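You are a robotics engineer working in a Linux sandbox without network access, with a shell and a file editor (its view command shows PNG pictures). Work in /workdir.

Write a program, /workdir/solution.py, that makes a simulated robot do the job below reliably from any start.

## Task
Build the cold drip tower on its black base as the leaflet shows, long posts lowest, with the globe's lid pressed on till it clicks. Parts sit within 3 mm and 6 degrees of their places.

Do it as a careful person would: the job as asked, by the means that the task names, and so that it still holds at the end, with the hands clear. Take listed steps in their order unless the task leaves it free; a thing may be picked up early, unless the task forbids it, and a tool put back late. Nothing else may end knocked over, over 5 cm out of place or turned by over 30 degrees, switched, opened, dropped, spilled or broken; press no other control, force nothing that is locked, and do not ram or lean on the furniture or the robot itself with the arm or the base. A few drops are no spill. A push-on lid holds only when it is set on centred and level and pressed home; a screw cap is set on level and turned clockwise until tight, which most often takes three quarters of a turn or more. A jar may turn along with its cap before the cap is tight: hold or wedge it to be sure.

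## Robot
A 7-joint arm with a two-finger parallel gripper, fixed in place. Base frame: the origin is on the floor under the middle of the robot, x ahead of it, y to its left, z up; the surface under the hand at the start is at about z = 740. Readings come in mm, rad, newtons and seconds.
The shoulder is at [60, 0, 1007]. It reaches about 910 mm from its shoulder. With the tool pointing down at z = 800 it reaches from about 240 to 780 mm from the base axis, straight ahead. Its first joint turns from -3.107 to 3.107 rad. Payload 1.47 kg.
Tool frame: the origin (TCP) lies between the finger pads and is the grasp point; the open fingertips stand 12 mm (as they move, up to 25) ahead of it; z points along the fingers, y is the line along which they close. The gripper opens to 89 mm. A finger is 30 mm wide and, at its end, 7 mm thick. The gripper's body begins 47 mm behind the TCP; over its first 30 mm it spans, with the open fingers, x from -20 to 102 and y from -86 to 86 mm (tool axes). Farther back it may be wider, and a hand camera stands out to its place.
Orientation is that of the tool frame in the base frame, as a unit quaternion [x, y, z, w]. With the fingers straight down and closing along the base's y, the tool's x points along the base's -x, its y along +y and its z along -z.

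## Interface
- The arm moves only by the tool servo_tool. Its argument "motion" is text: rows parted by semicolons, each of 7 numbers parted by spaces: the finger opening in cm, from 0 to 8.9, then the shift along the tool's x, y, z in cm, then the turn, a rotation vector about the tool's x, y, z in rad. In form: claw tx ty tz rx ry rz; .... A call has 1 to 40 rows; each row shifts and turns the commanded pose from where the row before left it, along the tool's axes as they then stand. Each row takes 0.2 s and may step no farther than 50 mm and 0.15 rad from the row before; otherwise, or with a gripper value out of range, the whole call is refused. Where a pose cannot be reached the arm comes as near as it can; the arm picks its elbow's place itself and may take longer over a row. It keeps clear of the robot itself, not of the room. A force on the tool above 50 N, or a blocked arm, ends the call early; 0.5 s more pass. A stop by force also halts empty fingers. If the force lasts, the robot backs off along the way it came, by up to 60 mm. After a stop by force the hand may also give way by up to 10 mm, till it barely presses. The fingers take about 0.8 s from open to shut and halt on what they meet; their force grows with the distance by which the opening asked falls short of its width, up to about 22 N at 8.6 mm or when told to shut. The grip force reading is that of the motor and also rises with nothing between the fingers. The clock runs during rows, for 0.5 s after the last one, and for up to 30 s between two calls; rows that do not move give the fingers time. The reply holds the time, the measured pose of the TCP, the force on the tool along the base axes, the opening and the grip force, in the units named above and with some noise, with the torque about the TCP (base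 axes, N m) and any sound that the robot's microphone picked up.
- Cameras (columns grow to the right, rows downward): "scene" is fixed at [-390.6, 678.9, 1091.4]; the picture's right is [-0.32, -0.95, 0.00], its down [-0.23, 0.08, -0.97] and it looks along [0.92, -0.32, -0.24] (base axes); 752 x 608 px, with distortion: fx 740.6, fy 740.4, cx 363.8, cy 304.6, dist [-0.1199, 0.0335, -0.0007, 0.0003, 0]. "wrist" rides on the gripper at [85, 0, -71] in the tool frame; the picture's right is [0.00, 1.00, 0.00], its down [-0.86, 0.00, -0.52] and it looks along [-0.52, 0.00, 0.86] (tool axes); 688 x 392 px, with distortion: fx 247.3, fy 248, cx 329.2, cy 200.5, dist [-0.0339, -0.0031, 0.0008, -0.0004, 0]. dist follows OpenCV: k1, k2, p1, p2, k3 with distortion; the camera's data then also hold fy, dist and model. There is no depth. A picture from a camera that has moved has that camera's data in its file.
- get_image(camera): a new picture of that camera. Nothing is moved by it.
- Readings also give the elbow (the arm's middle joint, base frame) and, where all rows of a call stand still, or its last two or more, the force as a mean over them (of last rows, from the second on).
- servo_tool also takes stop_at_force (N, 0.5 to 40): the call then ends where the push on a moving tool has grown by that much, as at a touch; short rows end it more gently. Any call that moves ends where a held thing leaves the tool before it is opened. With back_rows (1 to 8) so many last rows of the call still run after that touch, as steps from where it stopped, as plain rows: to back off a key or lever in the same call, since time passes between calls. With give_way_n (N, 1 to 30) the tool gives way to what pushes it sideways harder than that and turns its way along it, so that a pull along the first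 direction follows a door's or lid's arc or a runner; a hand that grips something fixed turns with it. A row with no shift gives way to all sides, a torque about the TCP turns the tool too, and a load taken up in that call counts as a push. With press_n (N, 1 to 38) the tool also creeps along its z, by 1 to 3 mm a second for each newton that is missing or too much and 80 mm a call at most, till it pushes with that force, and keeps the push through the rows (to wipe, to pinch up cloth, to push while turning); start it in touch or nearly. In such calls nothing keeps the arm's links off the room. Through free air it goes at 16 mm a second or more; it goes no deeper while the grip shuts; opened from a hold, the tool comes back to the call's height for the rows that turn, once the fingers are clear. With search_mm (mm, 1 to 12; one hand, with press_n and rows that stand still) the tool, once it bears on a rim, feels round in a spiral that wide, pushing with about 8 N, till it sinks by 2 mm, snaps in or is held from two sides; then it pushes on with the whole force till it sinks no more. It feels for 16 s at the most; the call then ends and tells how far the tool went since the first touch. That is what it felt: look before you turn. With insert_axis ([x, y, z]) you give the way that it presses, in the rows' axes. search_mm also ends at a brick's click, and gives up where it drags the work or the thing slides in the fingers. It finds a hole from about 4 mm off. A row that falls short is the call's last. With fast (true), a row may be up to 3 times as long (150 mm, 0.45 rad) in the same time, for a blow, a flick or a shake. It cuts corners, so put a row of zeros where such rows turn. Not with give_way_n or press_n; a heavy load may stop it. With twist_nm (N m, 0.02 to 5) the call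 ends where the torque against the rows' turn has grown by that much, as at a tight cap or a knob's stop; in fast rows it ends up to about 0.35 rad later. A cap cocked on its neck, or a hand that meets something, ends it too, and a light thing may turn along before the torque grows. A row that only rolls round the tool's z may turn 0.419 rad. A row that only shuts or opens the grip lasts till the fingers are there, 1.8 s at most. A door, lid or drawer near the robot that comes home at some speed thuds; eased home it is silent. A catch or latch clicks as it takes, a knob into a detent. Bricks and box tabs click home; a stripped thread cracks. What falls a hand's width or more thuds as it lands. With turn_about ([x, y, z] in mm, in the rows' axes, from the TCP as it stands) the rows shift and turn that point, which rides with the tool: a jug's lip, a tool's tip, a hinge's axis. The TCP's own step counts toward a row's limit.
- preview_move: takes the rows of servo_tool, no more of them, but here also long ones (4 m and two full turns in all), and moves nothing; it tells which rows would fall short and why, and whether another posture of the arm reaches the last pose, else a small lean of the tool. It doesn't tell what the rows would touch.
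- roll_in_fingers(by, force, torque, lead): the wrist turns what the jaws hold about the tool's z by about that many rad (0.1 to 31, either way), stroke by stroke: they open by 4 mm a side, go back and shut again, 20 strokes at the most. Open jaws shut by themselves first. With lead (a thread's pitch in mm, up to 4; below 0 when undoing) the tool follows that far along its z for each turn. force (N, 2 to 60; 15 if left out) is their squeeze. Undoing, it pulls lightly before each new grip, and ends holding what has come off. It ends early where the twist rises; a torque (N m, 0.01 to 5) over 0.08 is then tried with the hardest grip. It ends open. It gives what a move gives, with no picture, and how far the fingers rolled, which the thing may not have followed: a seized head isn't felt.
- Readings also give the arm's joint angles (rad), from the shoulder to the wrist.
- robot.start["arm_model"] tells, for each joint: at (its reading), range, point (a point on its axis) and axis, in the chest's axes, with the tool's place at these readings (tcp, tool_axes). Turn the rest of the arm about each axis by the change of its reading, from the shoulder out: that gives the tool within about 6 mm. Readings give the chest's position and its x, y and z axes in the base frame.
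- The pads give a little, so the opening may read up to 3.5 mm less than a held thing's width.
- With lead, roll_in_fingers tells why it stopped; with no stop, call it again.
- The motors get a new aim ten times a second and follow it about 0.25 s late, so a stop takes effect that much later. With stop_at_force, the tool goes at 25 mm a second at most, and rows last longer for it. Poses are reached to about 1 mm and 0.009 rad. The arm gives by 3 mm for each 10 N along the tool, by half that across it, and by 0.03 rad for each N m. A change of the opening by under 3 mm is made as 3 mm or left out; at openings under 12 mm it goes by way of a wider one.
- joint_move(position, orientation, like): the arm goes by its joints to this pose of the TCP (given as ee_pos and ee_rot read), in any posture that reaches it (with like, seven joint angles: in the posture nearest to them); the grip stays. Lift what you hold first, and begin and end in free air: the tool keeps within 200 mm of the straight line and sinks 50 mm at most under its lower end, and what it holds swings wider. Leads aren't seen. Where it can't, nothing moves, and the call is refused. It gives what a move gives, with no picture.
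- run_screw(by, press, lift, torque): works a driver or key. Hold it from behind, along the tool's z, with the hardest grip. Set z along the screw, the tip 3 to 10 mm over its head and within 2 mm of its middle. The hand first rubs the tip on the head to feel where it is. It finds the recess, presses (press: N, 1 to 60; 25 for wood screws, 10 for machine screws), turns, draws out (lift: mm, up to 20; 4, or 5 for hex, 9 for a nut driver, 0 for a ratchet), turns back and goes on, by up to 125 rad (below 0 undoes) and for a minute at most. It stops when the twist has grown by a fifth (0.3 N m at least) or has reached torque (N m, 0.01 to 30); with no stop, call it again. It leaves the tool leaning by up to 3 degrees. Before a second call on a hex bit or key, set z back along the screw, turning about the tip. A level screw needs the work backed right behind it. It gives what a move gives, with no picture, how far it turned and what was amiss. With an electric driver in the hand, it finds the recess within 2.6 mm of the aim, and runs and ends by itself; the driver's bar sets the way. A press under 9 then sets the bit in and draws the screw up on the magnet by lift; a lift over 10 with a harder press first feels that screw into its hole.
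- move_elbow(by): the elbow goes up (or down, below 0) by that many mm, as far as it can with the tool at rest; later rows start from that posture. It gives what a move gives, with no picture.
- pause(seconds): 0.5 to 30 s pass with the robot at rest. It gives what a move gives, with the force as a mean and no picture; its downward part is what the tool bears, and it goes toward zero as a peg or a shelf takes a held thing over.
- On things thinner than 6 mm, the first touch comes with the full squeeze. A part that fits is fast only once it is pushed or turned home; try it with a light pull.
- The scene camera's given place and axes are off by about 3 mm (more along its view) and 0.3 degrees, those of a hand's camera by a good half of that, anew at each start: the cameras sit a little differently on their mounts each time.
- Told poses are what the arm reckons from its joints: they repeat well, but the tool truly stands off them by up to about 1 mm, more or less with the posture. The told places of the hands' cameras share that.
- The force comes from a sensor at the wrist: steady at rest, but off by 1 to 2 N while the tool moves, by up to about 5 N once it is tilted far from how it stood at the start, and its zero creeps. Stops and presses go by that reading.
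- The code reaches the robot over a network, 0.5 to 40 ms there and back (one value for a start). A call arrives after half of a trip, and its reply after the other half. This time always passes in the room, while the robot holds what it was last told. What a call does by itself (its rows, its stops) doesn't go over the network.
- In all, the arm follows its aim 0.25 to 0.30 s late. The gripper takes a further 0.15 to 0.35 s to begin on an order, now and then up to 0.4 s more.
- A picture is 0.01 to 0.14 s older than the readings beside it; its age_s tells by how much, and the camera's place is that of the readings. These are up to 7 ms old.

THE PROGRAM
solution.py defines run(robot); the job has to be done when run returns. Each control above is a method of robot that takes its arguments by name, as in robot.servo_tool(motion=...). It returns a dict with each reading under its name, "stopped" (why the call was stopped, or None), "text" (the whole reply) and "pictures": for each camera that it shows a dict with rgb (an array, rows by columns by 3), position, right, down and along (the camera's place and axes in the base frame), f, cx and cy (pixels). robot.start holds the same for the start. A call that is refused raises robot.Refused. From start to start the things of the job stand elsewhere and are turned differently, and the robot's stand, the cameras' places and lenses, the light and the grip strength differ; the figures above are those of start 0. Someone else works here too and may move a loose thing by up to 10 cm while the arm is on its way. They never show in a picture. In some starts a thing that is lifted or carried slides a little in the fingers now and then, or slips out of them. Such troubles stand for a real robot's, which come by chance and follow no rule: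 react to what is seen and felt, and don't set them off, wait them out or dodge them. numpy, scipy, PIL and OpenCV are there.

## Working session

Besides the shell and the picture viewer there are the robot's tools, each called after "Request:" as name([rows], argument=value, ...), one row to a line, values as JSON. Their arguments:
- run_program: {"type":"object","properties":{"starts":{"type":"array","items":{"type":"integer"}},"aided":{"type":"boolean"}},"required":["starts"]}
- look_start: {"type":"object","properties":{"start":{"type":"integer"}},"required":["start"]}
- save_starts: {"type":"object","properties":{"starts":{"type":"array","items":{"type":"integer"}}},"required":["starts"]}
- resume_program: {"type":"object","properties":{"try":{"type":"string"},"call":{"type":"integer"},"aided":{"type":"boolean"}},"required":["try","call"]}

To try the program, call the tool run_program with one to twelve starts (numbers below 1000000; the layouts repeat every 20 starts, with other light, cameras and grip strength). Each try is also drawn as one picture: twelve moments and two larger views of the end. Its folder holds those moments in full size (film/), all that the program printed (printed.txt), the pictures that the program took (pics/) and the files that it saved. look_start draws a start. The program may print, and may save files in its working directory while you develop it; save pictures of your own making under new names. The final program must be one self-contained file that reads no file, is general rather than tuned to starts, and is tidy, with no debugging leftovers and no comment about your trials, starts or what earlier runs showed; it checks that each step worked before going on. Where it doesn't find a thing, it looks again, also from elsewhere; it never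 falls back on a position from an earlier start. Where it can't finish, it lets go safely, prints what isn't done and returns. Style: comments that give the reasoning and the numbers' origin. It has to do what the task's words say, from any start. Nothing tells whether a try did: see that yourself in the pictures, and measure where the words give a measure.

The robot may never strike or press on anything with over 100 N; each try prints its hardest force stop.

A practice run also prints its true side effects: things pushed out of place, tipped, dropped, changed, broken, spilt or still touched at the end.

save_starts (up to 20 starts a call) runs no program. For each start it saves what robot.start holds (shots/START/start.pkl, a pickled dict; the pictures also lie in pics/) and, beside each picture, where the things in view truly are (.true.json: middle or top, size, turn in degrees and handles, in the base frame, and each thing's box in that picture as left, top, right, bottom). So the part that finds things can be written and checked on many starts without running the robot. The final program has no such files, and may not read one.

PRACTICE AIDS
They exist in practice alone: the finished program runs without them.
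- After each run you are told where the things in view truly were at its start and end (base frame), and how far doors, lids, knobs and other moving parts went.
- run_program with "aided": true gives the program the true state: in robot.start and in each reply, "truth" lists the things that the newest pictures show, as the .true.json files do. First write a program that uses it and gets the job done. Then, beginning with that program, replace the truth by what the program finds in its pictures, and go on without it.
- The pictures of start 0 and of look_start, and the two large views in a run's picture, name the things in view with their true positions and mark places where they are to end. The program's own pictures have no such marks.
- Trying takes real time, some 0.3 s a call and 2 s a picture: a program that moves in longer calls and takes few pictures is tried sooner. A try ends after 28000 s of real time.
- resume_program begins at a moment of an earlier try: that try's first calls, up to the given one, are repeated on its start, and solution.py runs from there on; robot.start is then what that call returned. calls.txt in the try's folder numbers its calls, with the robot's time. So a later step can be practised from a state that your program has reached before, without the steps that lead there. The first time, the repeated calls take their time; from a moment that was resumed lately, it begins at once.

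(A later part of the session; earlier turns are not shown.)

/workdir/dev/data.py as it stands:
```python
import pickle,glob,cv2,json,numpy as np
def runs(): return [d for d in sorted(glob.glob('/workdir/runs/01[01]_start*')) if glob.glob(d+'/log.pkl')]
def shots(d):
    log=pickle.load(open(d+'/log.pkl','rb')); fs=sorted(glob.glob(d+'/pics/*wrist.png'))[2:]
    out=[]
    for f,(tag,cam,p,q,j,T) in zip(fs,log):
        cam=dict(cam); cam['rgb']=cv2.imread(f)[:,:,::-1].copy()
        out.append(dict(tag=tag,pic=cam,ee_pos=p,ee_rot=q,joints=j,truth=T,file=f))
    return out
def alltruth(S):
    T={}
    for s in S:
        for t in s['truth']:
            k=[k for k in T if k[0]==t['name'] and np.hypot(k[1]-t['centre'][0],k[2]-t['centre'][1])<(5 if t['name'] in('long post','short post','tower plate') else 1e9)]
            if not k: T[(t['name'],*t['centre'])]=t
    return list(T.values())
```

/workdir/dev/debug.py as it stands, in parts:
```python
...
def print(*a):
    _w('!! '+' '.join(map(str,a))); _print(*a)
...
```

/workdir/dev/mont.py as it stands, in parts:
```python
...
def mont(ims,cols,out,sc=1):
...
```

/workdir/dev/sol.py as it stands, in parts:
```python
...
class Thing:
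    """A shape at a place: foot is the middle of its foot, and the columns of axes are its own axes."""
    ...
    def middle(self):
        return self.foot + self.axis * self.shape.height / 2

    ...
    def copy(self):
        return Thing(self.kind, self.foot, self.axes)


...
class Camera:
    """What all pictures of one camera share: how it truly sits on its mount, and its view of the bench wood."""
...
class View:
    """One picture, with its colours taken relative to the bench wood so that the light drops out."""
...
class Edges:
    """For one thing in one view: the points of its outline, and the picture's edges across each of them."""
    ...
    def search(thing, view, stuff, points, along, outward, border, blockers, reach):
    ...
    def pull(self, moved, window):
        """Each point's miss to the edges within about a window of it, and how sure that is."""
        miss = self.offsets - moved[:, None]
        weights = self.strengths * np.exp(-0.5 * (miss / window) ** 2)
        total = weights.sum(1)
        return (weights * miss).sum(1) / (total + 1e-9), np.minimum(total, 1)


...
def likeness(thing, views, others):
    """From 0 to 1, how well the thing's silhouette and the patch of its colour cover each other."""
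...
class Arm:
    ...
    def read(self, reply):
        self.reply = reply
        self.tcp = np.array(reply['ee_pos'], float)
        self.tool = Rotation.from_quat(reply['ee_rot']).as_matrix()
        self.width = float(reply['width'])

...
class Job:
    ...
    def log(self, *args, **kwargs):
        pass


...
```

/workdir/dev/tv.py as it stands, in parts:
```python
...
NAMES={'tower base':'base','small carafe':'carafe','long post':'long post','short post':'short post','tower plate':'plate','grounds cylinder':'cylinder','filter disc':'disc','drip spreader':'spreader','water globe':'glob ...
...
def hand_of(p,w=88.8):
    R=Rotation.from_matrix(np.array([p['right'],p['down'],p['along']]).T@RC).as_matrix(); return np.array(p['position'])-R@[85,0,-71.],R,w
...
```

```bash
cd /workdir; grep -n -B9 -A3 -m1 '!!' runs/013_start3/log.txt | cut -c1-200; echo; tail -45 runs/013_start3/log.txt | head -24| cut -c1-200; echo 5; tail -38 runs/013_start5/log.txt | head -26| cut -c1-200; echo 6; tail -38 runs/013_start6/log.txt | head -26| cut -c1-200
```

```text
62-  94 seen plate close False support 0.51 score 0.69 moved [ 0. -1.  0.] ERR[-0.9 -2.7  0. ] tilt 0/0 yaw 0.4
63-  97 seen plate close True support 0.36 score 0.57 moved [-0.2  0.   0. ] ERR[-1.1 -2.7  0. ] tilt 0/0 yaw 0.5
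64-  98 gripped plate  F[ 0.9 -0.1  2.6] w53.2
65-  100 hold plate support 0.33 moved [-0.7 -0.  -1.8] swung 1.04 ERR[-1.2 -0.2 -0.2] tilt 0/0 yaw 1.5 TRIAL ERR[-1.9 -0.4  1.6] tilt 1/0 yaw 1.5
66-  102 hold plate support 0.36 moved [-0.6 -0.  -1.5] swung 0.78 ERR[-0.8 -0.3  0.1] tilt 0/0 yaw 1.3 TRIAL ERR[-1.4 -0.7  1.7] tilt 1/0 yaw 1.3
67-  102 tower base support 0.71 moved [ 0.1 -0.6  0. ] turned 0.00 ERR[-1.4 -0.8 -0. ] tilt 0/0 yaw 0.1
68-  106 lined up plate 
69-  107 touch plate left [ 1.8  0.2 23.8] F[ 0.2 -0.3  1.6] w53.2
70-  108 search plate left [ 0.6 -0.1 23.3] F[ 0.4 -0.3  6.1] w53.2
71:!! Trouble: the plate did not go into its seat
72-  111 hold plate support 0.37 moved [-0.8 -0.  -2.1] swung 0.12 ERR[-0.7 -0.3  0.7] tilt 0/1 yaw 1.1 TRIAL ERR[-1.4 -0.7  2.7] tilt 0/1 yaw 1.1
73-  111 tower base support 0.71 moved [-0.1  0.2  0. ] turned 0.00 ERR[-1.2 -1.4 -0. ] tilt 0/0 yaw 0.1
74-  115 lined up plate 

  184 tower plate support 0.48 moved [-0.1 -0.2  0. ] turned 0.00 ERR[-1.2 -1.1 -0. ] tilt 0/0 yaw 1.2
  188 lined up short post 
  189 touch short post left [-0.2 -0.3 -0. ] F[-0.2 -0.8  0.5] w17.9
  192 placed short post support 0.51 moved [-0.  -0.4  0. ] ERR[-1.8 -1.2 -0. ] tilt 0/0 TRIAL ERR[-1.9 -1.6 -0. ] tilt 0/0
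192 plan short post cost 0.33 polar [536.7   1.2 819.3   0.    0.   -0. ] opening 38.00
  194 seen short post close False support 0.59 score 0.70 moved [ 0.9 -0.9  0. ] ERR[-0.7 -2.7  0. ] tilt 0/0
  197 seen short post close True support 0.68 score 0.79 moved [-0.4 -0.3  0. ] ERR[-1.  -3.1  0. ] tilt 0/0
  199 gripped short post  F[ 0.2 -0.8  0.3] w17.9
  201 hold short post support 0.55 moved [-0.1  0.   0.7] swung 0.50 ERR[-0.6 -3.1  0.1] tilt 0/0 TRIAL ERR[-0.7 -3.5 -0.6] tilt 1/0
  203 hold short post support 0.24 moved [-0.5  0.  -0.1] swung -0.04 ERR[-2.7  0.4  0.2] tilt 0/1 TRIAL ERR[-3.2  0.4  0.3] tilt 0/1
  203 tower plate support 0.68 moved [-0.4  0.3  0. ] turned -0.00 ERR[-1.3 -1.3 -0. ] tilt 0/0 yaw 0.2
  205 lined up short post 
  206 touch short post left [ 0.4 -0.1  0.1] F[ 0.  -0.7  0.7] w17.9
  209 placed short post support 0.60 moved [ 0.2 -0.7  0. ] ERR[-2.9 -0.8 -0. ] tilt 0/0 TRIAL ERR[-2.7 -1.5 -0. ] tilt 0/0
209 plan short post cost 0.41 polar [591.3   1.2 819.3   0.    0.    0. ] opening 38.00
  211 seen short post close False support 0.59 score 0.70 moved [ 0.8 -1.   0. ] ERR[-0.1 -2.2  0. ] tilt 0/0
  214 seen short post close True support 0.62 score 0.75 moved [-0.3 -0.3  0. ] ERR[-0.4 -2.5  0. ] tilt 0/0
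  215 gripped short post  F[ 0.1 -0.2  0.4] w17.9
  217 hold short post support 0.30 moved [-0.7  0.   0.7] swung -0.51 ERR[-1.5 -3.  15.9] tilt 0/0 TRIAL ERR[-1.6 -3.3 15.2] tilt 0/0
  219 hold short post support 0.27 moved [ 3.6 -0.   0. ] swung 3.69 ERR[-1.1 -2.8 15.8] tilt 0/0 TRIAL ERR[-0.9 -1.8 15.7] tilt 4/0
  219 tower plate support 0.71 moved [ 0.6 -0.3  0. ] turned 0.00 ERR[-1.8 -1.  -0. ] tilt 0/0 yaw 0.2
  220 lined up short post 
  221 touch short post left [ 0.2  0.2 16. ] F[-0.3 -0.8  0.4] w17.6
  222 search short post left [ 0.9  0.7 14.2] F[ 0.2 -2.3  8.7] w17.6
5
  241 placed plate support 0.55 moved [-1.1 -0.9  0. ] ERR[ 0.1 -0.1 -0. ] tilt 0/0 yaw -0.1 TRIAL ERR[-1. -1. -0.] tilt 0/0 yaw -0.2
241 plan globe cost 0.27 polar [532.1   0.4 842.4   0.    0.   -0.1] opening 67.30
  243 seen globe close False support 0.40 score 0.61 moved [-1.7 -0.8  0. ] ERR[-2.5 -0.2  0. ] tilt 0/0
  246 seen globe close True support 0.35 score 0.57 moved [-0.   0.3  0. ] ERR[-2.6  0.1  0. ] tilt 0/0
  247 gripped globe  F[-0.5 -0.3 -0.3] w47.3
  249 hold globe support 0.44 moved [ 1.9  0.  -0.7] swung 1.62 ERR[-1.7 -0.5  0.1] tilt 0/1 TRIAL ERR[-1.2 -0.3  0.8] tilt 2/1
  251 hold globe support 0.29 moved [ 1.2  0.  -1.2] swung 1.30 ERR[-1.8  0.6 -0.2] tilt 0/1 TRIAL ERR[-1.7  0.6  1. ] tilt 1/1
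  251 tower plate support 0.45 moved [0.3 0.3 0. ] turned -0.09 ERR[-1. -1. -0.] tilt 0/0 yaw -0.2
  255 lined up globe 
  256 touch globe left [ 0.4  0.3 11.5] F[-0.9 -0.5 -0.1] w47.3
  257 search globe left [-0.9 -0.9  9.5] F[-2.2 -0.1  6.1] w46.9
!! Trouble: the globe did not go into its seat
  260 hold globe support 0.29 moved [ 2.7  0.  -1.1] swung 1.46 ERR[-4.   0.2 -0.4] tilt 0/3 TRIAL ERR[-2.5  0.1  0.6] tilt 1/3
  260 tower plate support 0.46 moved [ 0.3 -0.5  0. ] turned -0.10 ERR[-0.7  0.3 -0. ] tilt 0/0 yaw -0.3
  264 lined up globe 
  265 touch globe left [ 0.   0.4 11. ] F[-1.2 -0.5  0.1] w46.9
  266 search globe left [ 2.7  0.4 11.2] F[-2.4 -0.4  6.5] w46.9
!! Trouble: the globe did not go into its seat
  269 hold globe support 0.28 moved [ 4.5 -0.  -1.5] swung 2.57 ERR[-5.2  0.3 -0. ] tilt 0/4 TRIAL ERR[-2.8  0.2  1.4] tilt 2/4
  269 tower plate support 0.47 moved [-0.  -0.1  0. ] turned -0.10 ERR[-0.4 -0.2 -0. ] tilt 0/0 yaw -0.4
  271 lined up globe 
  272 touch globe left [ 0.3  0.2 11.6] F[-1.  -0.6  0. ] w46.9
  273 search globe left [ 2.2  4.  11. ] F[-2.6 -1.5  8.6] w46.9
!! Trouble: the globe did not go into its seat
  276 hold globe support 0.31 moved [ 7.5 -0.  -1.7] swung 4.30 ERR[-5.4  0.8 -0.8] tilt 0/5 TRIAL ERR[-1.4  0.6  0.8] tilt 4/5
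  276 tower plate support 0.45 moved [0.3 0.  0. ] turned 0.00 ERR[-1.4 -0.3 -0. ] tilt 0/0 yaw -0.5
6
  98 placed long post support 0.55 moved [-1.6 -0.3  0. ] ERR[ 1.  -0.8  0.5] tilt 0/0 TRIAL ERR[-0.6 -1.1  0.5] tilt 0/0
98 plan plate cost 0.36 polar [662.4   0.3 764.    0.    0.    0.7] opening 73.70
  100 seen plate close False support 0.55 score 0.72 moved [-0.4 -1.2  0. ] ERR[ 1.  -1.7  0. ] tilt 0/0 yaw 0.1
  103 seen plate close True support 0.38 score 0.60 moved [ 0.  -0.1  0. ] ERR[ 1.  -1.7  0. ] tilt 0/0 yaw -0.0
  104 gripped plate  F[0.5 0.  0.2] w53.2
  106 hold plate support 0.42 moved [-0.7 -0.  -1.4] swung 0.97 ERR[ 0.3 -0.4 -0.3] tilt 0/0 yaw -0.0 TRIAL ERR[-0.2 -1.1  1.1] tilt 1/0 yaw -0.0
  108 hold plate support 0.45 moved [-0.1  0.   3.9] swung 0.01 ERR[-0.  -0.4  5.2] tilt 0/0 yaw 0.3 TRIAL ERR[-0.1 -0.4  1.2] tilt 0/0 yaw 0.3
  108 tower base support 0.64 moved [ 0.3 -0.   0. ] turned 0.00 ERR[ 0.1 -0.5 -0. ] tilt 0/0 yaw -0.5
  109 lined up plate 
  110 touch plate left [1.1 0.4 4.7] F[-0.3 -0.7  0.5] w53.2
  111 search plate left [1.2 0.4 4.7] F[-1.2 -0.2  6.7] w53.2
!! Trouble: the plate did not go into its seat
  114 hold plate support 0.46 moved [-0.1 -0.   3.2] swung -0.06 ERR[ 0.2 -0.2  4. ] tilt 0/1 yaw 0.2 TRIAL ERR[ 0.1 -0.2  0.8] tilt 0/1 yaw 0.2
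  114 tower base support 0.63 moved [0.2 0.1 0. ] turned 0.00 ERR[ 0.4 -0.5 -0. ] tilt 0/0 yaw -0.5
  118 lined up plate 
  119 touch plate left [-0.7 -0.5  5. ] F[ 0.3 -0.3 -0.7] w53.2
  120 search plate left [ 0.3 -0.3  4.7] F[-1.3  0.4  7.7] w53.2
!! Trouble: the plate did not go into its seat
  123 hold plate support 0.46 moved [-0.1 -0.   3.3] swung -0.15 ERR[ 0.5 -0.5  4.3] tilt 0/1 yaw -0.2 TRIAL ERR[ 0.5 -0.5  1.1] tilt 0/1 yaw -0.2
  123 tower base support 0.62 moved [ 0.  -0.1  0. ] turned 0.00 ERR[ 0.5 -0.4 -0. ] tilt 0/0 yaw -0.5
  127 lined up plate 
  128 touch plate left [0.3 0.8 5. ] F[ 0.1 -0.3 -0.6] w53.2
  129 search plate left [-0.  -0.   4.4] F[-0.5 -0.3  6.3] w53.2
!! Trouble: the plate did not go into its seat
  132 hold plate support 0.38 moved [0.  0.  2.9] swung 0.68 ERR[ 0.3 -0.3  4.6] tilt 0/0 yaw -0.1 TRIAL ERR[ 0.2 -0.2  1.7] tilt 1/0 yaw -0.1
  132 tower base support 0.62 moved [-0.2 -0.1  0. ] turned 0.00 ERR[ 0.6 -0.5 -0. ] tilt 0/0 yaw -0.5
```

```bash
cd /workdir; cat > dev/ls.py <<'E'
import sys,re,glob,numpy as np
np.set_printoptions(precision=1,suppress=True)
for d in sorted(glob.glob('runs/%s_start*'%sys.argv[1]),key=lambda d:int(d.split('start')[1])):
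    L=open(d+'/log.txt').read().split('\n')
    def errs(tag,cond=''):
        return [(l,np.array(re.search(r'ERR\[([^\]]*)\]',l).group(1).split(),float)) for l in L if re.search(r'\d+ '+tag,l) and 'ERR' in l and cond in l]
    s=np.array([e for l,e in errs('seen')if abs(e).max()<8]); t=np.array([e for l,e in errs('tower')if abs(e).max()<8])
    print(d[5:],L[0],'seen',s.mean(0)[:2],s.std(0)[:2],'tower',t.mean(0)[:2],t.std(0)[:2])
    last=''
    for l,e in errs('hold'):
        if abs(e[2])>2 or np.hypot(*e[:2])>3.5: print('      ',l[:150])
E
python3 dev/ls.py 013 | cut -c1-170
```

```text
013_start1 camera [ 0.1  0.2 -0.8 -0.1  0.2  0.1] seen [-0.7  0. ] [0.6 0.5] tower [-0.3  0.7] [0.5 0.5]
013_start2 camera [ 0.3  0.7  1.7 -0.1  0.1 -0. ] seen [ 0.6 -0.5] [0.3 0.6] tower [1.1 0.1] [0.2 0.2]
         50 hold long post support 0.40 moved [1.  0.  1.7] swung 0.32 ERR[-0.  -0.6  3. ] tilt 0/0 TRIAL ERR[ 0.5 -0.2  1.3] tilt 1/0
         82 hold long post support 0.24 moved [-2.4 -0.   0.5] swung -1.64 ERR[ 0.2 -1.4 25.3] tilt 0/1 TRIAL ERR[ 0.1 -2.  24.4] tilt 2/1
         84 hold long post support 0.19 moved [-2.3 -0.  -0.3] swung -1.05 ERR[ 0.3 -1.6 25.7] tilt 0/1 TRIAL ERR[-0.2 -2.7 25.7] tilt 1/1
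         87 hold long post support 0.26 moved [-1.2  0.   0.3] swung -0.71 ERR[ 1.  -0.7 25. ] tilt 0/2 TRIAL ERR[ 0.9 -1.1 24.6] tilt 1/2
         90 hold long post support 0.23 moved [-1.7 -0.   0.2] swung -0.88 ERR[-0.1 -0.8 24.3] tilt 0/1 TRIAL ERR[-0.5 -1.5 23.9] tilt 1/1
         97 hold long post support 0.15 moved [3.4 0.  0.2] swung 2.08 ERR[-0.6 -0.6  8.3] tilt 0/1 TRIAL ERR[-0.   0.5  8.5] tilt 2/1
         106 hold long post support 0.31 moved [-2.4 -0.  -0.1] swung -0.76 ERR[ 0.1 -0.7  8.1] tilt 0/2 TRIAL ERR[-0.6 -2.2  7.8] tilt 1/2
013_start3 camera [ 0.6  2.1 -2.3  0.1  0.   0.1] seen [-1.4 -2.2] [0.9 0.7] tower [-1.3 -1.2] [0.2 0.2]
         144 hold disc support 0.32 moved [ 0.3 -0.  -0.6] swung -0.73 ERR[-3.8 -0.7  0.3] tilt 0/0 TRIAL ERR[-3.3 -0.6  0.9] tilt 1/0
         217 hold short post support 0.30 moved [-0.7  0.   0.7] swung -0.51 ERR[-1.5 -3.  15.9] tilt 0/0 TRIAL ERR[-1.6 -3.3 15.2] tilt 0/0
         219 hold short post support 0.27 moved [ 3.6 -0.   0. ] swung 3.69 ERR[-1.1 -2.8 15.8] tilt 0/0 TRIAL ERR[-0.9 -1.8 15.7] tilt 4/0
         225 hold short post support 0.27 moved [ 1.2 -0.  -0.6] swung 1.95 ERR[-0.3 -1.6 14.2] tilt 0/1 TRIAL ERR[-0.3 -1.8 14.8] tilt 2/1
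         234 hold short post support 0.31 moved [ 1.7 -0.  -0.5] swung 2.43 ERR[-0.6 -2.  13.8] tilt 0/1 TRIAL ERR[-0.6 -2.  14.3] tilt 2/1
         242 hold short post support 0.29 moved [1.3 0.  1.3] swung 0.87 ERR[-1.2 -2.2 13.5] tilt 0/1 TRIAL ERR[-1.1 -1.5 12.2] tilt 1/1
013_start4 camera [-0.2  1.4 -5.8  0.  -0.  -0. ] seen [ 0.1 -0.7] [0.6 0.9] tower [ 0.4 -0.3] [0.2 0.1]
013_start5 camera [ 1.1  1.8  1.2  0.  -0.1 -0.2] seen [-1.2 -0.6] [0.6 0.8] tower [-0.7 -0.1] [0.6 0.3]
         260 hold globe support 0.29 moved [ 2.7  0.  -1.1] swung 1.46 ERR[-4.   0.2 -0.4] tilt 0/3 TRIAL ERR[-2.5  0.1  0.6] tilt 1/3
         269 hold globe support 0.28 moved [ 4.5 -0.  -1.5] swung 2.57 ERR[-5.2  0.3 -0. ] tilt 0/4 TRIAL ERR[-2.8  0.2  1.4] tilt 2/4
         276 hold globe support 0.31 moved [ 7.5 -0.  -1.7] swung 4.30 ERR[-5.4  0.8 -0.8] tilt 0/5 TRIAL ERR[-1.4  0.6  0.8] tilt 4/5
         283 hold globe support 0.29 moved [ 8.6 -0.  -1.9] swung 4.80 ERR[-6.4  0.2 -0.6] tilt 0/6 TRIAL ERR[-1.8  0.   1.1] tilt 5/6
013_start6 camera [ 0.4  1.3 -0.   0.1 -0.1 -0.1] seen [ 0.1 -1.5] [0.6 0.8] tower [ 0.5 -0.6] [0.2 0.1]
         108 hold plate support 0.45 moved [-0.1  0.   3.9] swung 0.01 ERR[-0.  -0.4  5.2] tilt 0/0 yaw 0.3 TRIAL ERR[-0.1 -0.4  1.2] tilt 0/0 yaw 0.3
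         114 hold plate support 0.46 moved [-0.1 -0.   3.2] swung -0.06 ERR[ 0.2 -0.2  4. ] tilt 0/1 yaw 0.2 TRIAL ERR[ 0.1 -0.2  0.8] tilt 0/1 yaw 0.2
         123 hold plate support 0.46 moved [-0.1 -0.   3.3] swung -0.15 ERR[ 0.5 -0.5  4.3] tilt 0/1 yaw -0.2 TRIAL ERR[ 0.5 -0.5  1.1] tilt 0/1 yaw -0.2
         132 hold plate support 0.38 moved [0.  0.  2.9] swung 0.68 ERR[ 0.3 -0.3  4.6] tilt 0/0 yaw -0.1 TRIAL ERR[ 0.2 -0.2  1.7] tilt 1/0 yaw -0.1
         141 hold plate support 0.42 moved [-0.4 -0.   2.6] swung 0.45 ERR[0.6 0.3 4.5] tilt 0/1 yaw -0.1 TRIAL ERR[0.2 0.5 1.9] tilt 0/1 yaw -0.1
013_start7 camera [0.5 0.7 2.1 0.  0.2 0.2] seen [ 0.1 -1.8] [0.7 0.3] tower [ 0.3 -1.7] [0.6 0.5]
013_start8 camera [-0.6 -0.2 -0.5 -0.1  0.3 -0. ] seen [-0.2  0. ] [0.5 0.4] tower [0.4 0.8] [0.4 0.2]
013_start9 camera [-0.3 -0.6  1.6  0.   0.1 -0.1] seen [ 0.1 -1.1] [0.6 0.4] tower [ 0.5 -0.7] [0.2 0.3]
013_start10 camera [-0.3  2.2 -0.6 -0.1  0.1 -0.2] seen [ 0.6 -0.5] [0.5 0.5] tower [ 1.1 -0. ] [0.2 0.4]
013_start15 camera [-0.1  2.2 -3.1 -0.1  0.1  0. ] seen [-0.7 -0.2] [0.4 0.6] tower [-0.3  0.5] [0.5 0.4]
         71 hold long post support 0.58 moved [-0.2 -0.   2.3] swung -0.26 ERR[-1.2 -0.2  3.2] tilt 0/0 TRIAL ERR[-1.1 -0.1  0.9] tilt 1/0
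         199 hold short post support 0.24 moved [-0.1  0.  -0.3] swung 0.52 ERR[-0.5 -0.4 17.1] tilt 0/0 TRIAL ERR[-0.9 -0.7 17.4] tilt 1/0
         201 hold short post support 0.31 moved [0.3 0.  0.7] swung 0.19 ERR[-0.9  0.3 16.9] tilt 0/0 TRIAL ERR[-0.8  0.4 16.2] tilt 0/0
         210 hold short post support 0.29 moved [-1.8 -0.  -2. ] swung 0.17 ERR[-0.3 -0.4 14.7] tilt 0/1 TRIAL ERR[-2.2 -0.9 16.7] tilt 0/1
         219 hold short post support 0.34 moved [-2.2  0.   0.1] swung -1.71 ERR[-0.2  0.1 13.9] tilt 1/1 TRIAL ERR[-1.2 -0.1 13.8] tilt 2/1
         228 hold short post support 0.24 moved [-2.1  0.   0. ] swung -1.61 ERR[-0.4 -0.  13.5] tilt 0/2 TRIAL ERR[-1.3 -0.3 13.5] tilt 2/2
         234 hold short post support 0.32 moved [-2. -0. -0.] swung -1.28 ERR[-0.1 -0.5 13.1] tilt 1/1 TRIAL ERR[-1.1 -0.8 13.1] tilt 2/1
013_start16 camera [-0.2  1.2 -1.8 -0.1 -0.1 -0.1] seen [ 0. -2.] [0.9 0.4] tower [ 0.  -1.9] [0.3 0.3]
```

```bash
cd /workdir; cat > dev/rec.py <<'E'
from tv import *
def load(run):
    REC,PICS,CALLS=pickle.load(open('/workdir/runs/%s/rec.pkl'%run,'rb')); return REC,PICS,CALLS
def view_of(PICS,n,offset=None,wood=None):
    p=dict(PICS[n]); p['rgb']=cv2.imdecode(p['jpg'],1)[:,:,::-1].copy()
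    cam=Camera(); cam.wood=wood
    if offset is not None: cam.offset=offset
    pos,q,w=p['hand']
    hand=(np.array(pos,float),Rotation.from_quat(q).as_matrix(),w) if pos is not None else hand_of(p)
    v=View(p,cam,hand if p['camera']=='wrist' else None); v.rgb=p['rgb']; v.hand=hand; v.truth=p['truth']; return v
def calls(CALLS,a,b):
    for n,name,k,o in CALLS:
        if a<=n<=b: print(n,name,k,'t',o.get('clock'),o.get('ee_pos'),'F',o.get('wrist_force'),'w',o.get('width'),'ff',o.get('finger_force'),o.get('heard') or '',(o.get('stopped') or '')[:60])
E
cd dev; python3 - <<'E'
from rec import *
ims=[]
for run,a,b,pics in(('013_start2',78,86,(77,82)),('013_start3',213,221,(214,217)),('013_start15',195,203,(196,199))):
    R,P,C=load(run); calls(C,a,b); print()
    for n in pics:
        n=max(k for k in P if k<=n); ims.append(view_of(P,n).rgb[:,:,::-1])
mont(ims,2,'/tmp/v/a.png')
E
```

```text
78 servo_tool {'motion': 2} t 158.6 [234.1, 663.6, 843.8] F [0.0, 0.0, 0.5] w 37.6 ff 0.1  
79 servo_tool {'motion': 2} t 159.5 [235.1, 663.4, 842.8] F [0.0, -0.1, 0.4] w 37.6 ff 0.1  
80 servo_tool {'motion': 2} t 161.1 [235.1, 663.4, 843.0] F [-0.1, -0.2, 0.4] w 17.6 ff 27.6  
81 servo_tool {'motion': 4} t 162.4 [235.2, 663.6, 868.8] F [0.1, -0.2, 0.1] w 17.6 ff 14.8  
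82 get_image {'camera': 'wrist'} t None None F None w None ff None  
83 servo_tool {'motion': 26} t 168.5 [494.9, 352.6, 876.2] F [0.1, -0.3, -0.3] w 17.6 ff 27.6  
84 get_image {'camera': 'wrist'} t None None F None w None ff None  
85 servo_tool {'motion': 3} t 169.7 [496.7, 353.7, 874.4] F [-2.0, -0.8, 10.8] w 17.6 ff 27.1  
86 servo_tool {'motion': 7} t 171.9 [496.6, 352.4, 874.5] F [-0.4, 0.0, 8.6] w 17.6 ff 28.0  

213 servo_tool {'motion': 7, 'stop_at_force': 6} t 375.9 [275.4, 549.5, 819.6] F [0.3, -0.2, 0.2] w 37.6 ff 0.0  
214 get_image {'camera': 'wrist'} t None None F None w None ff None  
215 servo_tool {'motion': 2} t 377.5 [275.5, 549.4, 819.7] F [0.1, -0.2, 0.4] w 17.9 ff 27.8  
216 servo_tool {'motion': 4} t 378.9 [275.5, 549.9, 844.6] F [0.2, -0.4, -0.4] w 17.9 ff 27.7  
217 get_image {'camera': 'wrist'} t None None F None w None ff None  
218 servo_tool {'motion': 29} t 385.7 [415.8, 151.2, 958.5] F [0.3, -0.5, -0.1] w 17.6 ff 27.5  
219 get_image {'camera': 'wrist'} t None None F None w None ff None  
220 servo_tool {'motion': 3} t 386.9 [416.3, 152.0, 949.7] F [0.4, -1.1, 0.0] w 17.6 ff 28.9  
221 servo_tool {'motion': 9, 'stop_at_force': 4} t 388.0 [416.7, 151.9, 949.7] F [-0.3, -0.8, 0.4] w 17.6 ff 28.1  stopped in row 3: the force on the tool changed by as much a

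195 servo_tool {'motion': 2} t 341.3 [474.7, 394.4, 819.1] F [0.7, 0.5, -0.1] w 37.6 ff 0.0  
196 servo_tool {'motion': 2} t 342.2 [475.8, 393.9, 819.5] F [0.1, 0.4, -0.1] w 37.6 ff 0.1  
197 servo_tool {'motion': 2} t 343.6 [475.8, 393.9, 819.5] F [0.0, 0.4, 0.2] w 18.0 ff 20.8  
198 servo_tool {'motion': 4} t 344.9 [475.7, 393.7, 844.6] F [0.4, 0.3, -1.2] w 17.6 ff 21.6  
199 get_image {'camera': 'wrist'} t None None F None w None ff None  
200 servo_tool {'motion': 27} t 351.2 [418.3, 25.4, 959.4] F [0.2, 0.1, -0.2] w 17.6 ff 20.6  
201 get_image {'camera': 'wrist'} t None None F None w None ff None  
202 servo_tool {'motion': 3} t 352.4 [419.7, 24.7, 950.2] F [0.0, 0.3, 0.3] w 17.6 ff 20.9  
203 servo_tool {'motion': 2} t 353.4 [420.3, 23.9, 950.5] F [-0.1, 0.6, -0.1] w 17.6 ff 20.9  
```

View /tmp/v/a.png

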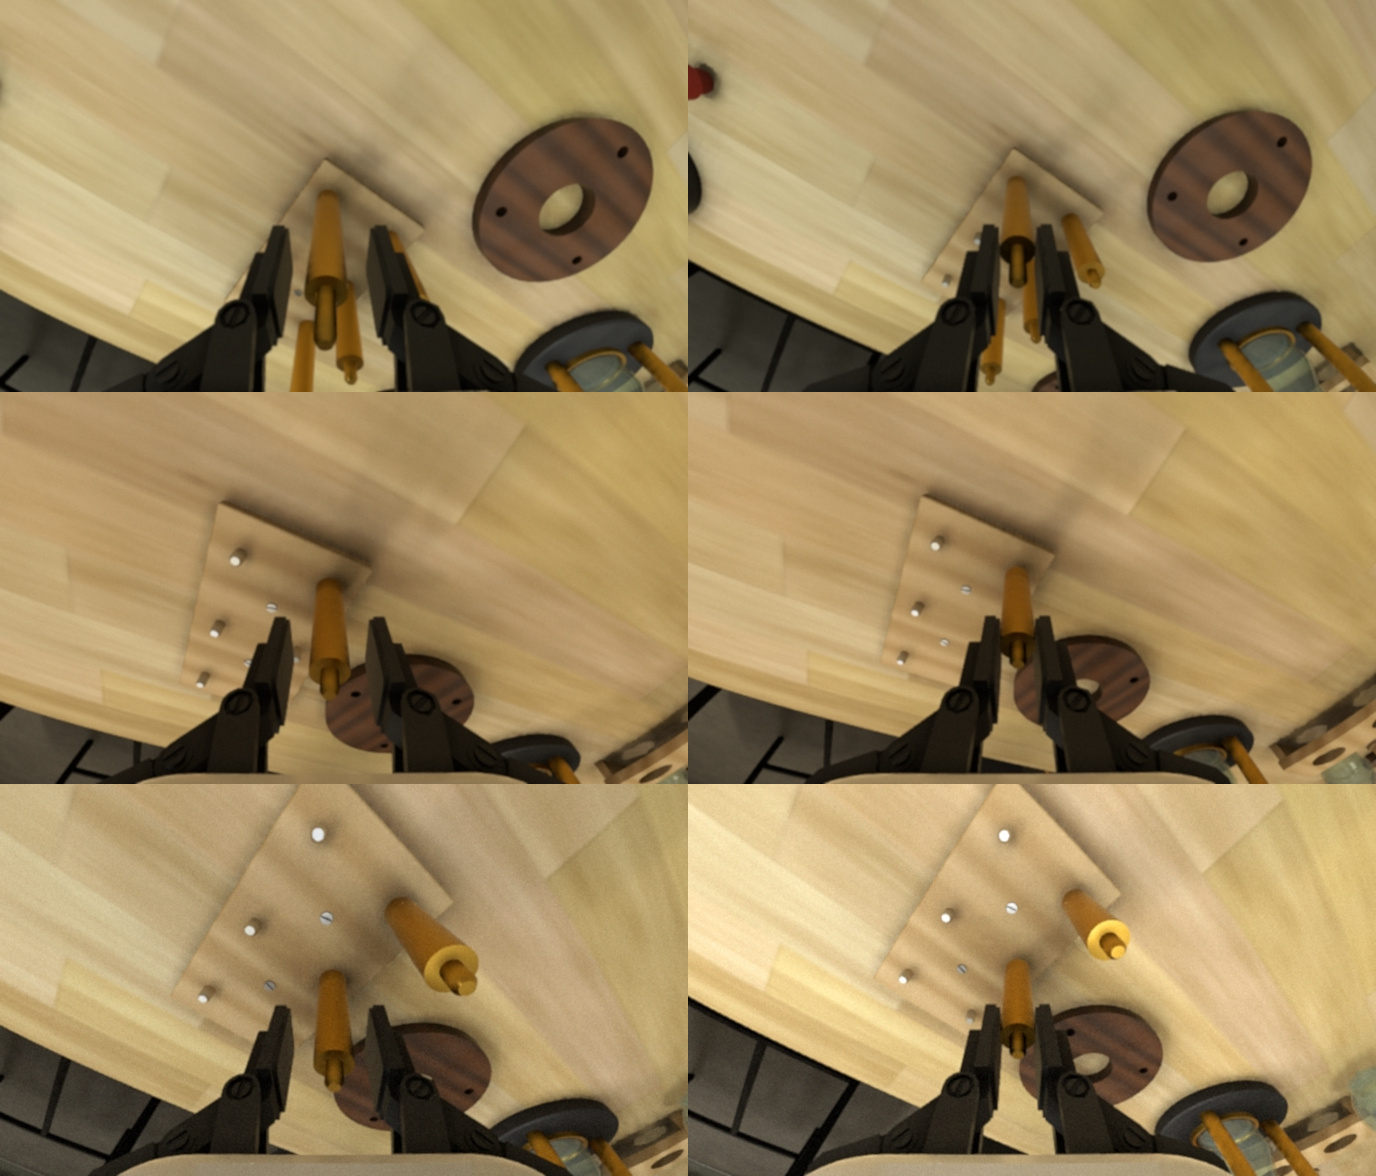

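```bash
cd /workdir; cat > dev/seat.py <<'E'
import sys,re,glob,numpy as np
np.set_printoptions(precision=1,suppress=True)
vec=lambda l,k:np.array(re.search(k+r' ?\[([^\]]*)\]',l).group(1).split(),float)
from collections import defaultdict
D=defaultdict(list)
for d in sorted(glob.glob('runs/%s_start*'%sys.argv[1]),key=lambda d:int(d.split('start')[1])):
    h=t=None
    for l in open(d+'/log.txt'):
        if 'ERR' in l and ' hold ' in l: h=vec(l,'ERR')
        if 'ERR' in l and ' tower ' in l: t=vec(l,'ERR')
        if ' touch ' in l:
            k=l.split(' touch ')[1].split(' left')[0]; e=vec(l,'left'); off=(t-h+e)[:2]
            D[k].append('%s%.1f(%.0f)'%('' if e[2]-h[2]<3 else d.split('start')[1]+'#',np.hypot(*off),e[2]-h[2]) if e[2]-h[2]>=3 else '%.1f'%np.hypot(*off))
for k in D: print(k,' '.join(D[k]))
E
python3 dev/seat.py 013; grep -B6 -A12 -m1 '!!' runs/013_start16/log.txt | cut -c1-180; grep -B5 -A3 -m1 '!!' runs/013_start8/log.txt | cut -c1-180; cd dev; python3 - <<'E'
from rec import *
R,P,C=load('013_start5')
for n,name,k,o in C:
    if 254<=n<=283 and name!='get_image': print(n,k,o['ee_pos'],o['wrist_force'],o['ft_torque'],o.get('mean force'))
E
```

```text
carafe 2.2 1.3 1.4 0.9 2.9 2.5 1.7 2.8 2.3 2.0 1.6 1.8
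long post 1.7 1.7 1.8 2#1.1(10) 1.3 2.5 2#4.3(11) 1.5 0.2 0.6 1.5 1.7 1.7 2.4 2.4 1.4 2.2 1.6 2.4 0.9 0.7 1.3 1.3 8#2.2(11) 0.9 1.0 1.0 0.7 1.4 2.1 2.1 0.9 0.2 1.5 1.8 1.9 1.1 16#3.0(12)
plate 0.8 1.6 3#1.2(24) 1.3 1.1 0.5 1.5 1.2 0.9 0.9 0.3 1.2 2.0 0.7 1.9 1.0 1.4 1.1 0.6 2.0 2.2
cylinder 1#1.5(14) 1.1 5#0.4(14) 0.8 8#2.3(14) 9#2.2(14) 1.1 1.1 16#1.2(14)
disc 1#2.9(43) 2.2 2.1 7#1.0(4) 1.6 1.6 16#2.5(43)
spreader 1#1.7(6) 1.1 0.4 1.4 1.7 0.8 1.0
short post 0.6 0.6 1.1 1.6 2.5 2.1 1.0 0.5 0.9 1.2 5#2.5(11) 2.0 0.3 1.9 1.7 1.3 2.6 1.5 2.1 0.9 1.0 0.1 1.2 0.6 1.7 2.9 16#1.5(10) 16#0.9(11) 1.7
globe 1#2.4(12) 5#1.8(12) 5#3.3(11) 5#5.1(12) 5#5.0(13) 5#5.6(12) 7#2.0(12) 10#1.4(11) 0.9
lid 1#1.1(6) 1.5 1.9 1.4
rod 1.6 0.3 1.7 1.0
  213 hold short post support 0.50 moved [-0.4  0.   0.6] swung 0.09 ERR[-0.6 -2.4 -0. ] tilt 0/1 TRIAL ERR[-0.8 -2.8 -0.6] tilt 0/1
  215 hold short post support 0.37 moved [-0.4 -0.   0.3] swung 0.09 ERR[-0.7 -1.3  0.9] tilt 0/0 TRIAL ERR[-1.  -1.7  0.6] tilt 0/0
  215 tower plate support 0.78 moved [-0.4  0.1  0. ] turned -0.01 ERR[ 0.2 -2.4 -0. ] tilt 0/0 yaw 0.6
  218 lined up short post 
  219 touch short post left [ 0.1 -0.  11.1] F[ 0.  -0.3  0.4] w18.2
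  220 search short post left [ 0.1 -0.3 10.9] F[0.3 0.1 7.4] w18.2
!! Trouble: the short post did not go into its seat
  223 hold short post support 0.29 moved [1.2 0.  0.3] swung 0.90 ERR[-0.7 -1.4  0.1] tilt 1/1 TRIAL ERR[-0.4 -1.  -0.2] tilt 0/1
  223 tower plate support 0.82 moved [0.2 0.4 0. ] turned -0.01 ERR[-0.2 -2.2 -0. ] tilt 0/0 yaw -0.4
  224 lined up short post 
  225 touch short post left [ 0.2  0.2 11.2] F[-0.6  0.1  0.4] w18.2
  226 search short post left [ 0.5  0.3 11. ] F[-0.1  0.4  7.2] w18.2
!! Trouble: the short post did not go into its seat
  229 hold short post support 0.25 moved [ 0.3 -0.   0.3] swung -0.21 ERR[-1.4 -1.5 -0.1] tilt 0/2 TRIAL ERR[-1.1 -1.1 -0.4] tilt 0/2
  229 tower plate support 0.82 moved [-0.1 -0.3  0. ] turned -0.00 ERR[-0.  -1.9 -0. ] tilt 0/0 yaw -0.4
  233 lined up short post 
  234 touch short post left [ 0.1 -0.4  0.6] F[-1.  -0.6  0.4] w18.2
  237 placed short post support 0.50 moved [-0.6 -1.5  0. ] ERR[ 1.1 -0.1 -0. ] tilt 0/0 TRIAL ERR[ 0.6 -1.6 -0. ] tilt 0/0
237 plan plate cost 0.37 polar [379.    1.1 764.    0.    0.    0.2] opening 73.70
  124 search cylinder left [-0.9  0.7 -0.1] F[0.2 0.  0.2] w53.8
  127 placed cylinder support 0.20 moved [ 0.8 -0.2  0. ] ERR[-0.9 -0.2 -0. ] tilt 0/0 TRIAL ERR[-0.1 -0.4 -0. ] tilt 0/0
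127 plan disc cost 3.09 polar [423.9   0.6 791.7   0.    0.    0.1] opening 25.70
  129 seen disc close False support 0.41 score 0.46 moved [-1.1 -1.3  0. ] ERR[-0.5  0.1  0.5] tilt 0/0
  132 seen disc close True support 0.21 score 0.22 moved [ 0.2 -0.3  0. ] ERR[-0.4 -0.2  0.5] tilt 0/0
!! Trouble: the disc had gone
141 plan disc cost 3.03 polar [423.3   0.6 791.7   0.    0.    0.1] opening 25.70
  143 seen disc close False support 0.42 score 0.46 moved [-0.9 -0.6  0. ] ERR[-0.5  0.1  0.5] tilt 0/0
  146 seen disc close True support 0.20 score 0.22 moved [ 0.1 -0.2  0. ] ERR[-0.4 -0.2  0.5] tilt 0/0
254 {'motion': 2} [564.0, 12.2, 1053.8] [-0.1, -0.4, -1.1] [0.07, -0.02, -0.02] None
255 {'motion': 2} [565.0, 12.8, 1053.4] [-0.5, -0.2, -1.2] [0.05, -0.07, -0.02] None
256 {'motion': 12, 'stop_at_force': 4} [565.0, 12.6, 1039.2] [-0.9, -0.5, -0.1] [0.09, -0.08, -0.02] None
257 {'motion': 2, 'press_n': 8, 'search_mm': 4, 'insert_axis': [-2.999322153193379e-05, -0.0019995481021289193, 0.9999980004518982]} [563.7, 11.4, 1037.2] [-2.2, -0.1, 6.1] [0.11, -0.09, -0.02] [-1.88, -0.27, 6.5]
258 {'motion': 7} [563.2, 11.1, 1057.6] [-0.7, -0.3, -1.3] [0.06, -0.11, -0.02] None
259 {'motion': 7} [564.6, 12.3, 1059.3] [-0.5, -0.8, -1.3] [0.14, -0.08, -0.01] [-0.38, -0.71, -1.3]
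261 {'motion': 3} [565.2, 11.2, 1051.8] [-0.6, -0.8, -1.3] [0.13, -0.09, -0.01] None
262 {'motion': 2} [564.6, 12.5, 1053.8] [-0.4, -0.6, -1.4] [0.1, -0.06, -0.01] None
263 {'motion': 2} [564.9, 11.3, 1054.1] [-0.2, -0.4, -1.5] [0.07, -0.03, -0.02] None
264 {'motion': 2} [565.1, 11.5, 1053.7] [-0.5, -0.7, -1.1] [0.12, -0.09, -0.02] None
265 {'motion': 12, 'stop_at_force': 4} [565.0, 12.2, 1038.7] [-1.2, -0.5, 0.1] [0.1, -0.08, -0.01] None
266 {'motion': 2, 'press_n': 8, 'search_mm': 4, 'insert_axis': [0.003966964622233599, -0.0020634614365650575, 0.9999900026093194]} [567.7, 12.2, 1038.9] [-2.4, -0.4, 6.5] [0.11, -0.01, -0.01] [-1.71, -0.33, 6.52]
267 {'motion': 6} [567.8, 11.5, 1057.3] [-0.4, -0.5, -1.6] [0.08, -0.07, -0.02] None
268 {'motion': 7} [565.3, 11.3, 1059.7] [-0.5, -0.7, -1.4] [0.12, -0.08, -0.02] [-0.64, -0.54, -1.36]
270 {'motion': 3} [564.6, 11.9, 1052.7] [-0.4, -0.4, -1.3] [0.07, -0.06, -0.01] None
271 {'motion': 2} [564.7, 11.9, 1053.4] [-0.4, -0.6, -1.3] [0.1, -0.06, -0.01] None
272 {'motion': 12, 'stop_at_force': 4} [565.2, 11.9, 1039.3] [-1.0, -0.6, 0.0] [0.1, -0.04, -0.01] None
273 {'motion': 2, 'press_n': 8, 'search_mm': 4, 'insert_axis': [0.0, 0.0, 0.9999999999999998]} [567.1, 15.7, 1038.7] [-2.6, -1.5, 8.6] [0.0, 0.0, -0.02] [-1.55, -0.33, 6.45]
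274 {'motion': 6} [566.9, 16.4, 1057.1] [-0.6, -0.4, -1.6] [0.07, -0.08, -0.02] None
275 {'motion': 7} [565.1, 12.5, 1059.9] [-0.4, -0.8, -1.6] [0.13, -0.07, -0.01] [-0.45, -0.7, -1.49]
277 {'motion': 3} [565.0, 12.7, 1052.3] [-0.4, -0.4, -1.5] [0.07, -0.06, -0.01] None
278 {'motion': 2} [565.4, 11.6, 1053.1] [-0.5, -0.6, -1.5] [0.1, -0.07, -0.01] None
279 {'motion': 12, 'stop_at_force': 4} [566.0, 11.5, 1039.6] [-0.7, -0.5, -0.3] [0.07, -0.04, -0.01] None
280 {'motion': 2, 'press_n': 8, 'search_mm': 4, 'insert_axis': [-0.004074496510787519, -0.003922552578098682, 0.9999840059018222]} [567.9, 10.9, 1038.8] [-2.3, -0.2, 6.7] [0.08, -0.02, -0.02] [-1.68, -0.27, 6.43]
281 {'motion': 6} [568.2, 10.5, 1057.3] [-0.4, -0.6, -1.5] [0.11, -0.05, -0.01] None
282 {'motion': 7} [565.2, 11.4, 1060.1] [-0.5, -0.6, -1.6] [0.11, -0.08, -0.01] [-0.41, -0.67, -1.46]
```

```bash
cd /workdir/dev; cat > t5.py <<'E'
from rec import *
import glob,time
def T(d): return Thing(*d)
def truth_of(r,thing):
    c=[t for t in r['truth'] if NAMES.get(t['name'])==thing.kind]
    return min(c,key=lambda t:np.linalg.norm(thing.middle-t['centre'])) if c else None
def cases(tag,pat):
    for d in sorted(glob.glob('/workdir/runs/'+pat)):
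        run=d.split('/')[-1]; R,P,C=load(run)
        for r in R:
            if r['tag']==tag:
                v=view_of(P,r['pic'],r['offset'],r['wood']); yield run,r,v,T(r['thing']),[T(x) for x in r['things']]
if __name__=='__main__':
    out=[]
    for run,r,v,thing,others in cases('hold','013_*'):
        t=truth_of(r,thing)
        if t is None: continue
        true=thing.middle[2]-t['centre'][2]; prof=[]
        for s in np.arange(-30,31,2.):
            x=thing.copy(); x.foot[2]-=s; e=Edges(x,v,others,2); sup=e.pull(np.zeros(len(e.points)),1.2)[1].sum()/max(len(e.points),20)
            prof.append((sup,likeness(x,[v],others)))
        out.append((run,r['pic'],thing.kind,true,np.array(prof)))
    pickle.dump(out,open('/tmp/prof.pkl','wb'))
E
time python3 t5.py; python3 - <<'E'
import pickle,numpy as np
from collections import defaultdict
out=pickle.load(open('/tmp/prof.pkl','rb')); S=np.arange(-30,31,2.)
for name,f in(('sup',lambda p:p[:,0]),('like',lambda p:p[:,1]),('prod',lambda p:p[:,0]*p[:,1])):
    D=defaultdict(list)
    for run,n,k,true,p in out:
        D[k].append(S[np.argmax(f(p))]-true)
    print(name)
    for k,e in D.items(): e=np.array(e); print('  ',k,len(e),'med %.1f'%np.median(e),'sd %.1f'%e.std(),'out',np.round(e[abs(e)>3.5]))
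E
```

```text
sup
   carafe 24 med -0.0 sd 2.2 out [9. 6.]
   long post 76 med 0.0 sd 1.3 out [8. 4.]
   plate 37 med -1.7 sd 0.9 out []
   cylinder 18 med 0.1 sd 0.2 out []
   disc 14 med -0.1 sd 5.3 out [20.]
   spreader 14 med -0.1 sd 1.3 out []
   short post 49 med -0.1 sd 2.4 out [16.]
   globe 14 med 0.3 sd 5.8 out [17. 16.]
   lid 8 med -0.0 sd 0.7 out []
   rod 8 med 0.0 sd 0.3 out []
like
   carafe 24 med 0.1 sd 12.3 out [30. 30. 30. 30. 30.]
   long post 76 med -0.0 sd 1.0 out []
   plate 37 med -2.0 sd 0.7 out []
   cylinder 18 med -1.0 sd 1.3 out [-4.]
   disc 14 med 0.0 sd 8.5 out [16. 30.]
   spreader 14 med -0.2 sd 0.8 out []
   short post 49 med -0.1 sd 1.0 out [4.]
   globe 14 med -0.7 sd 8.0 out [-10.  -8.  -6.  26.]
   lid 8 med -0.0 sd 0.6 out []
   rod 8 med -0.1 sd 0.9 out []
prod
   carafe 24 med -0.0 sd 0.6 out []
   long post 76 med -0.0 sd 0.9 out [4.]
   plate 37 med -1.7 sd 0.9 out []
   cylinder 18 med 0.1 sd 0.2 out []
   disc 14 med -0.1 sd 1.1 out []
   spreader 14 med -0.1 sd 1.3 out []
   short post 49 med -0.1 sd 0.8 out []
   globe 14 med 0.3 sd 4.4 out [ 7. 16.]
   lid 8 med -0.0 sd 0.7 out []
   rod 8 med 0.0 sd 0.3 out []
real	0m39.413s
user	0m39.291s
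sys	0m0.248s
```

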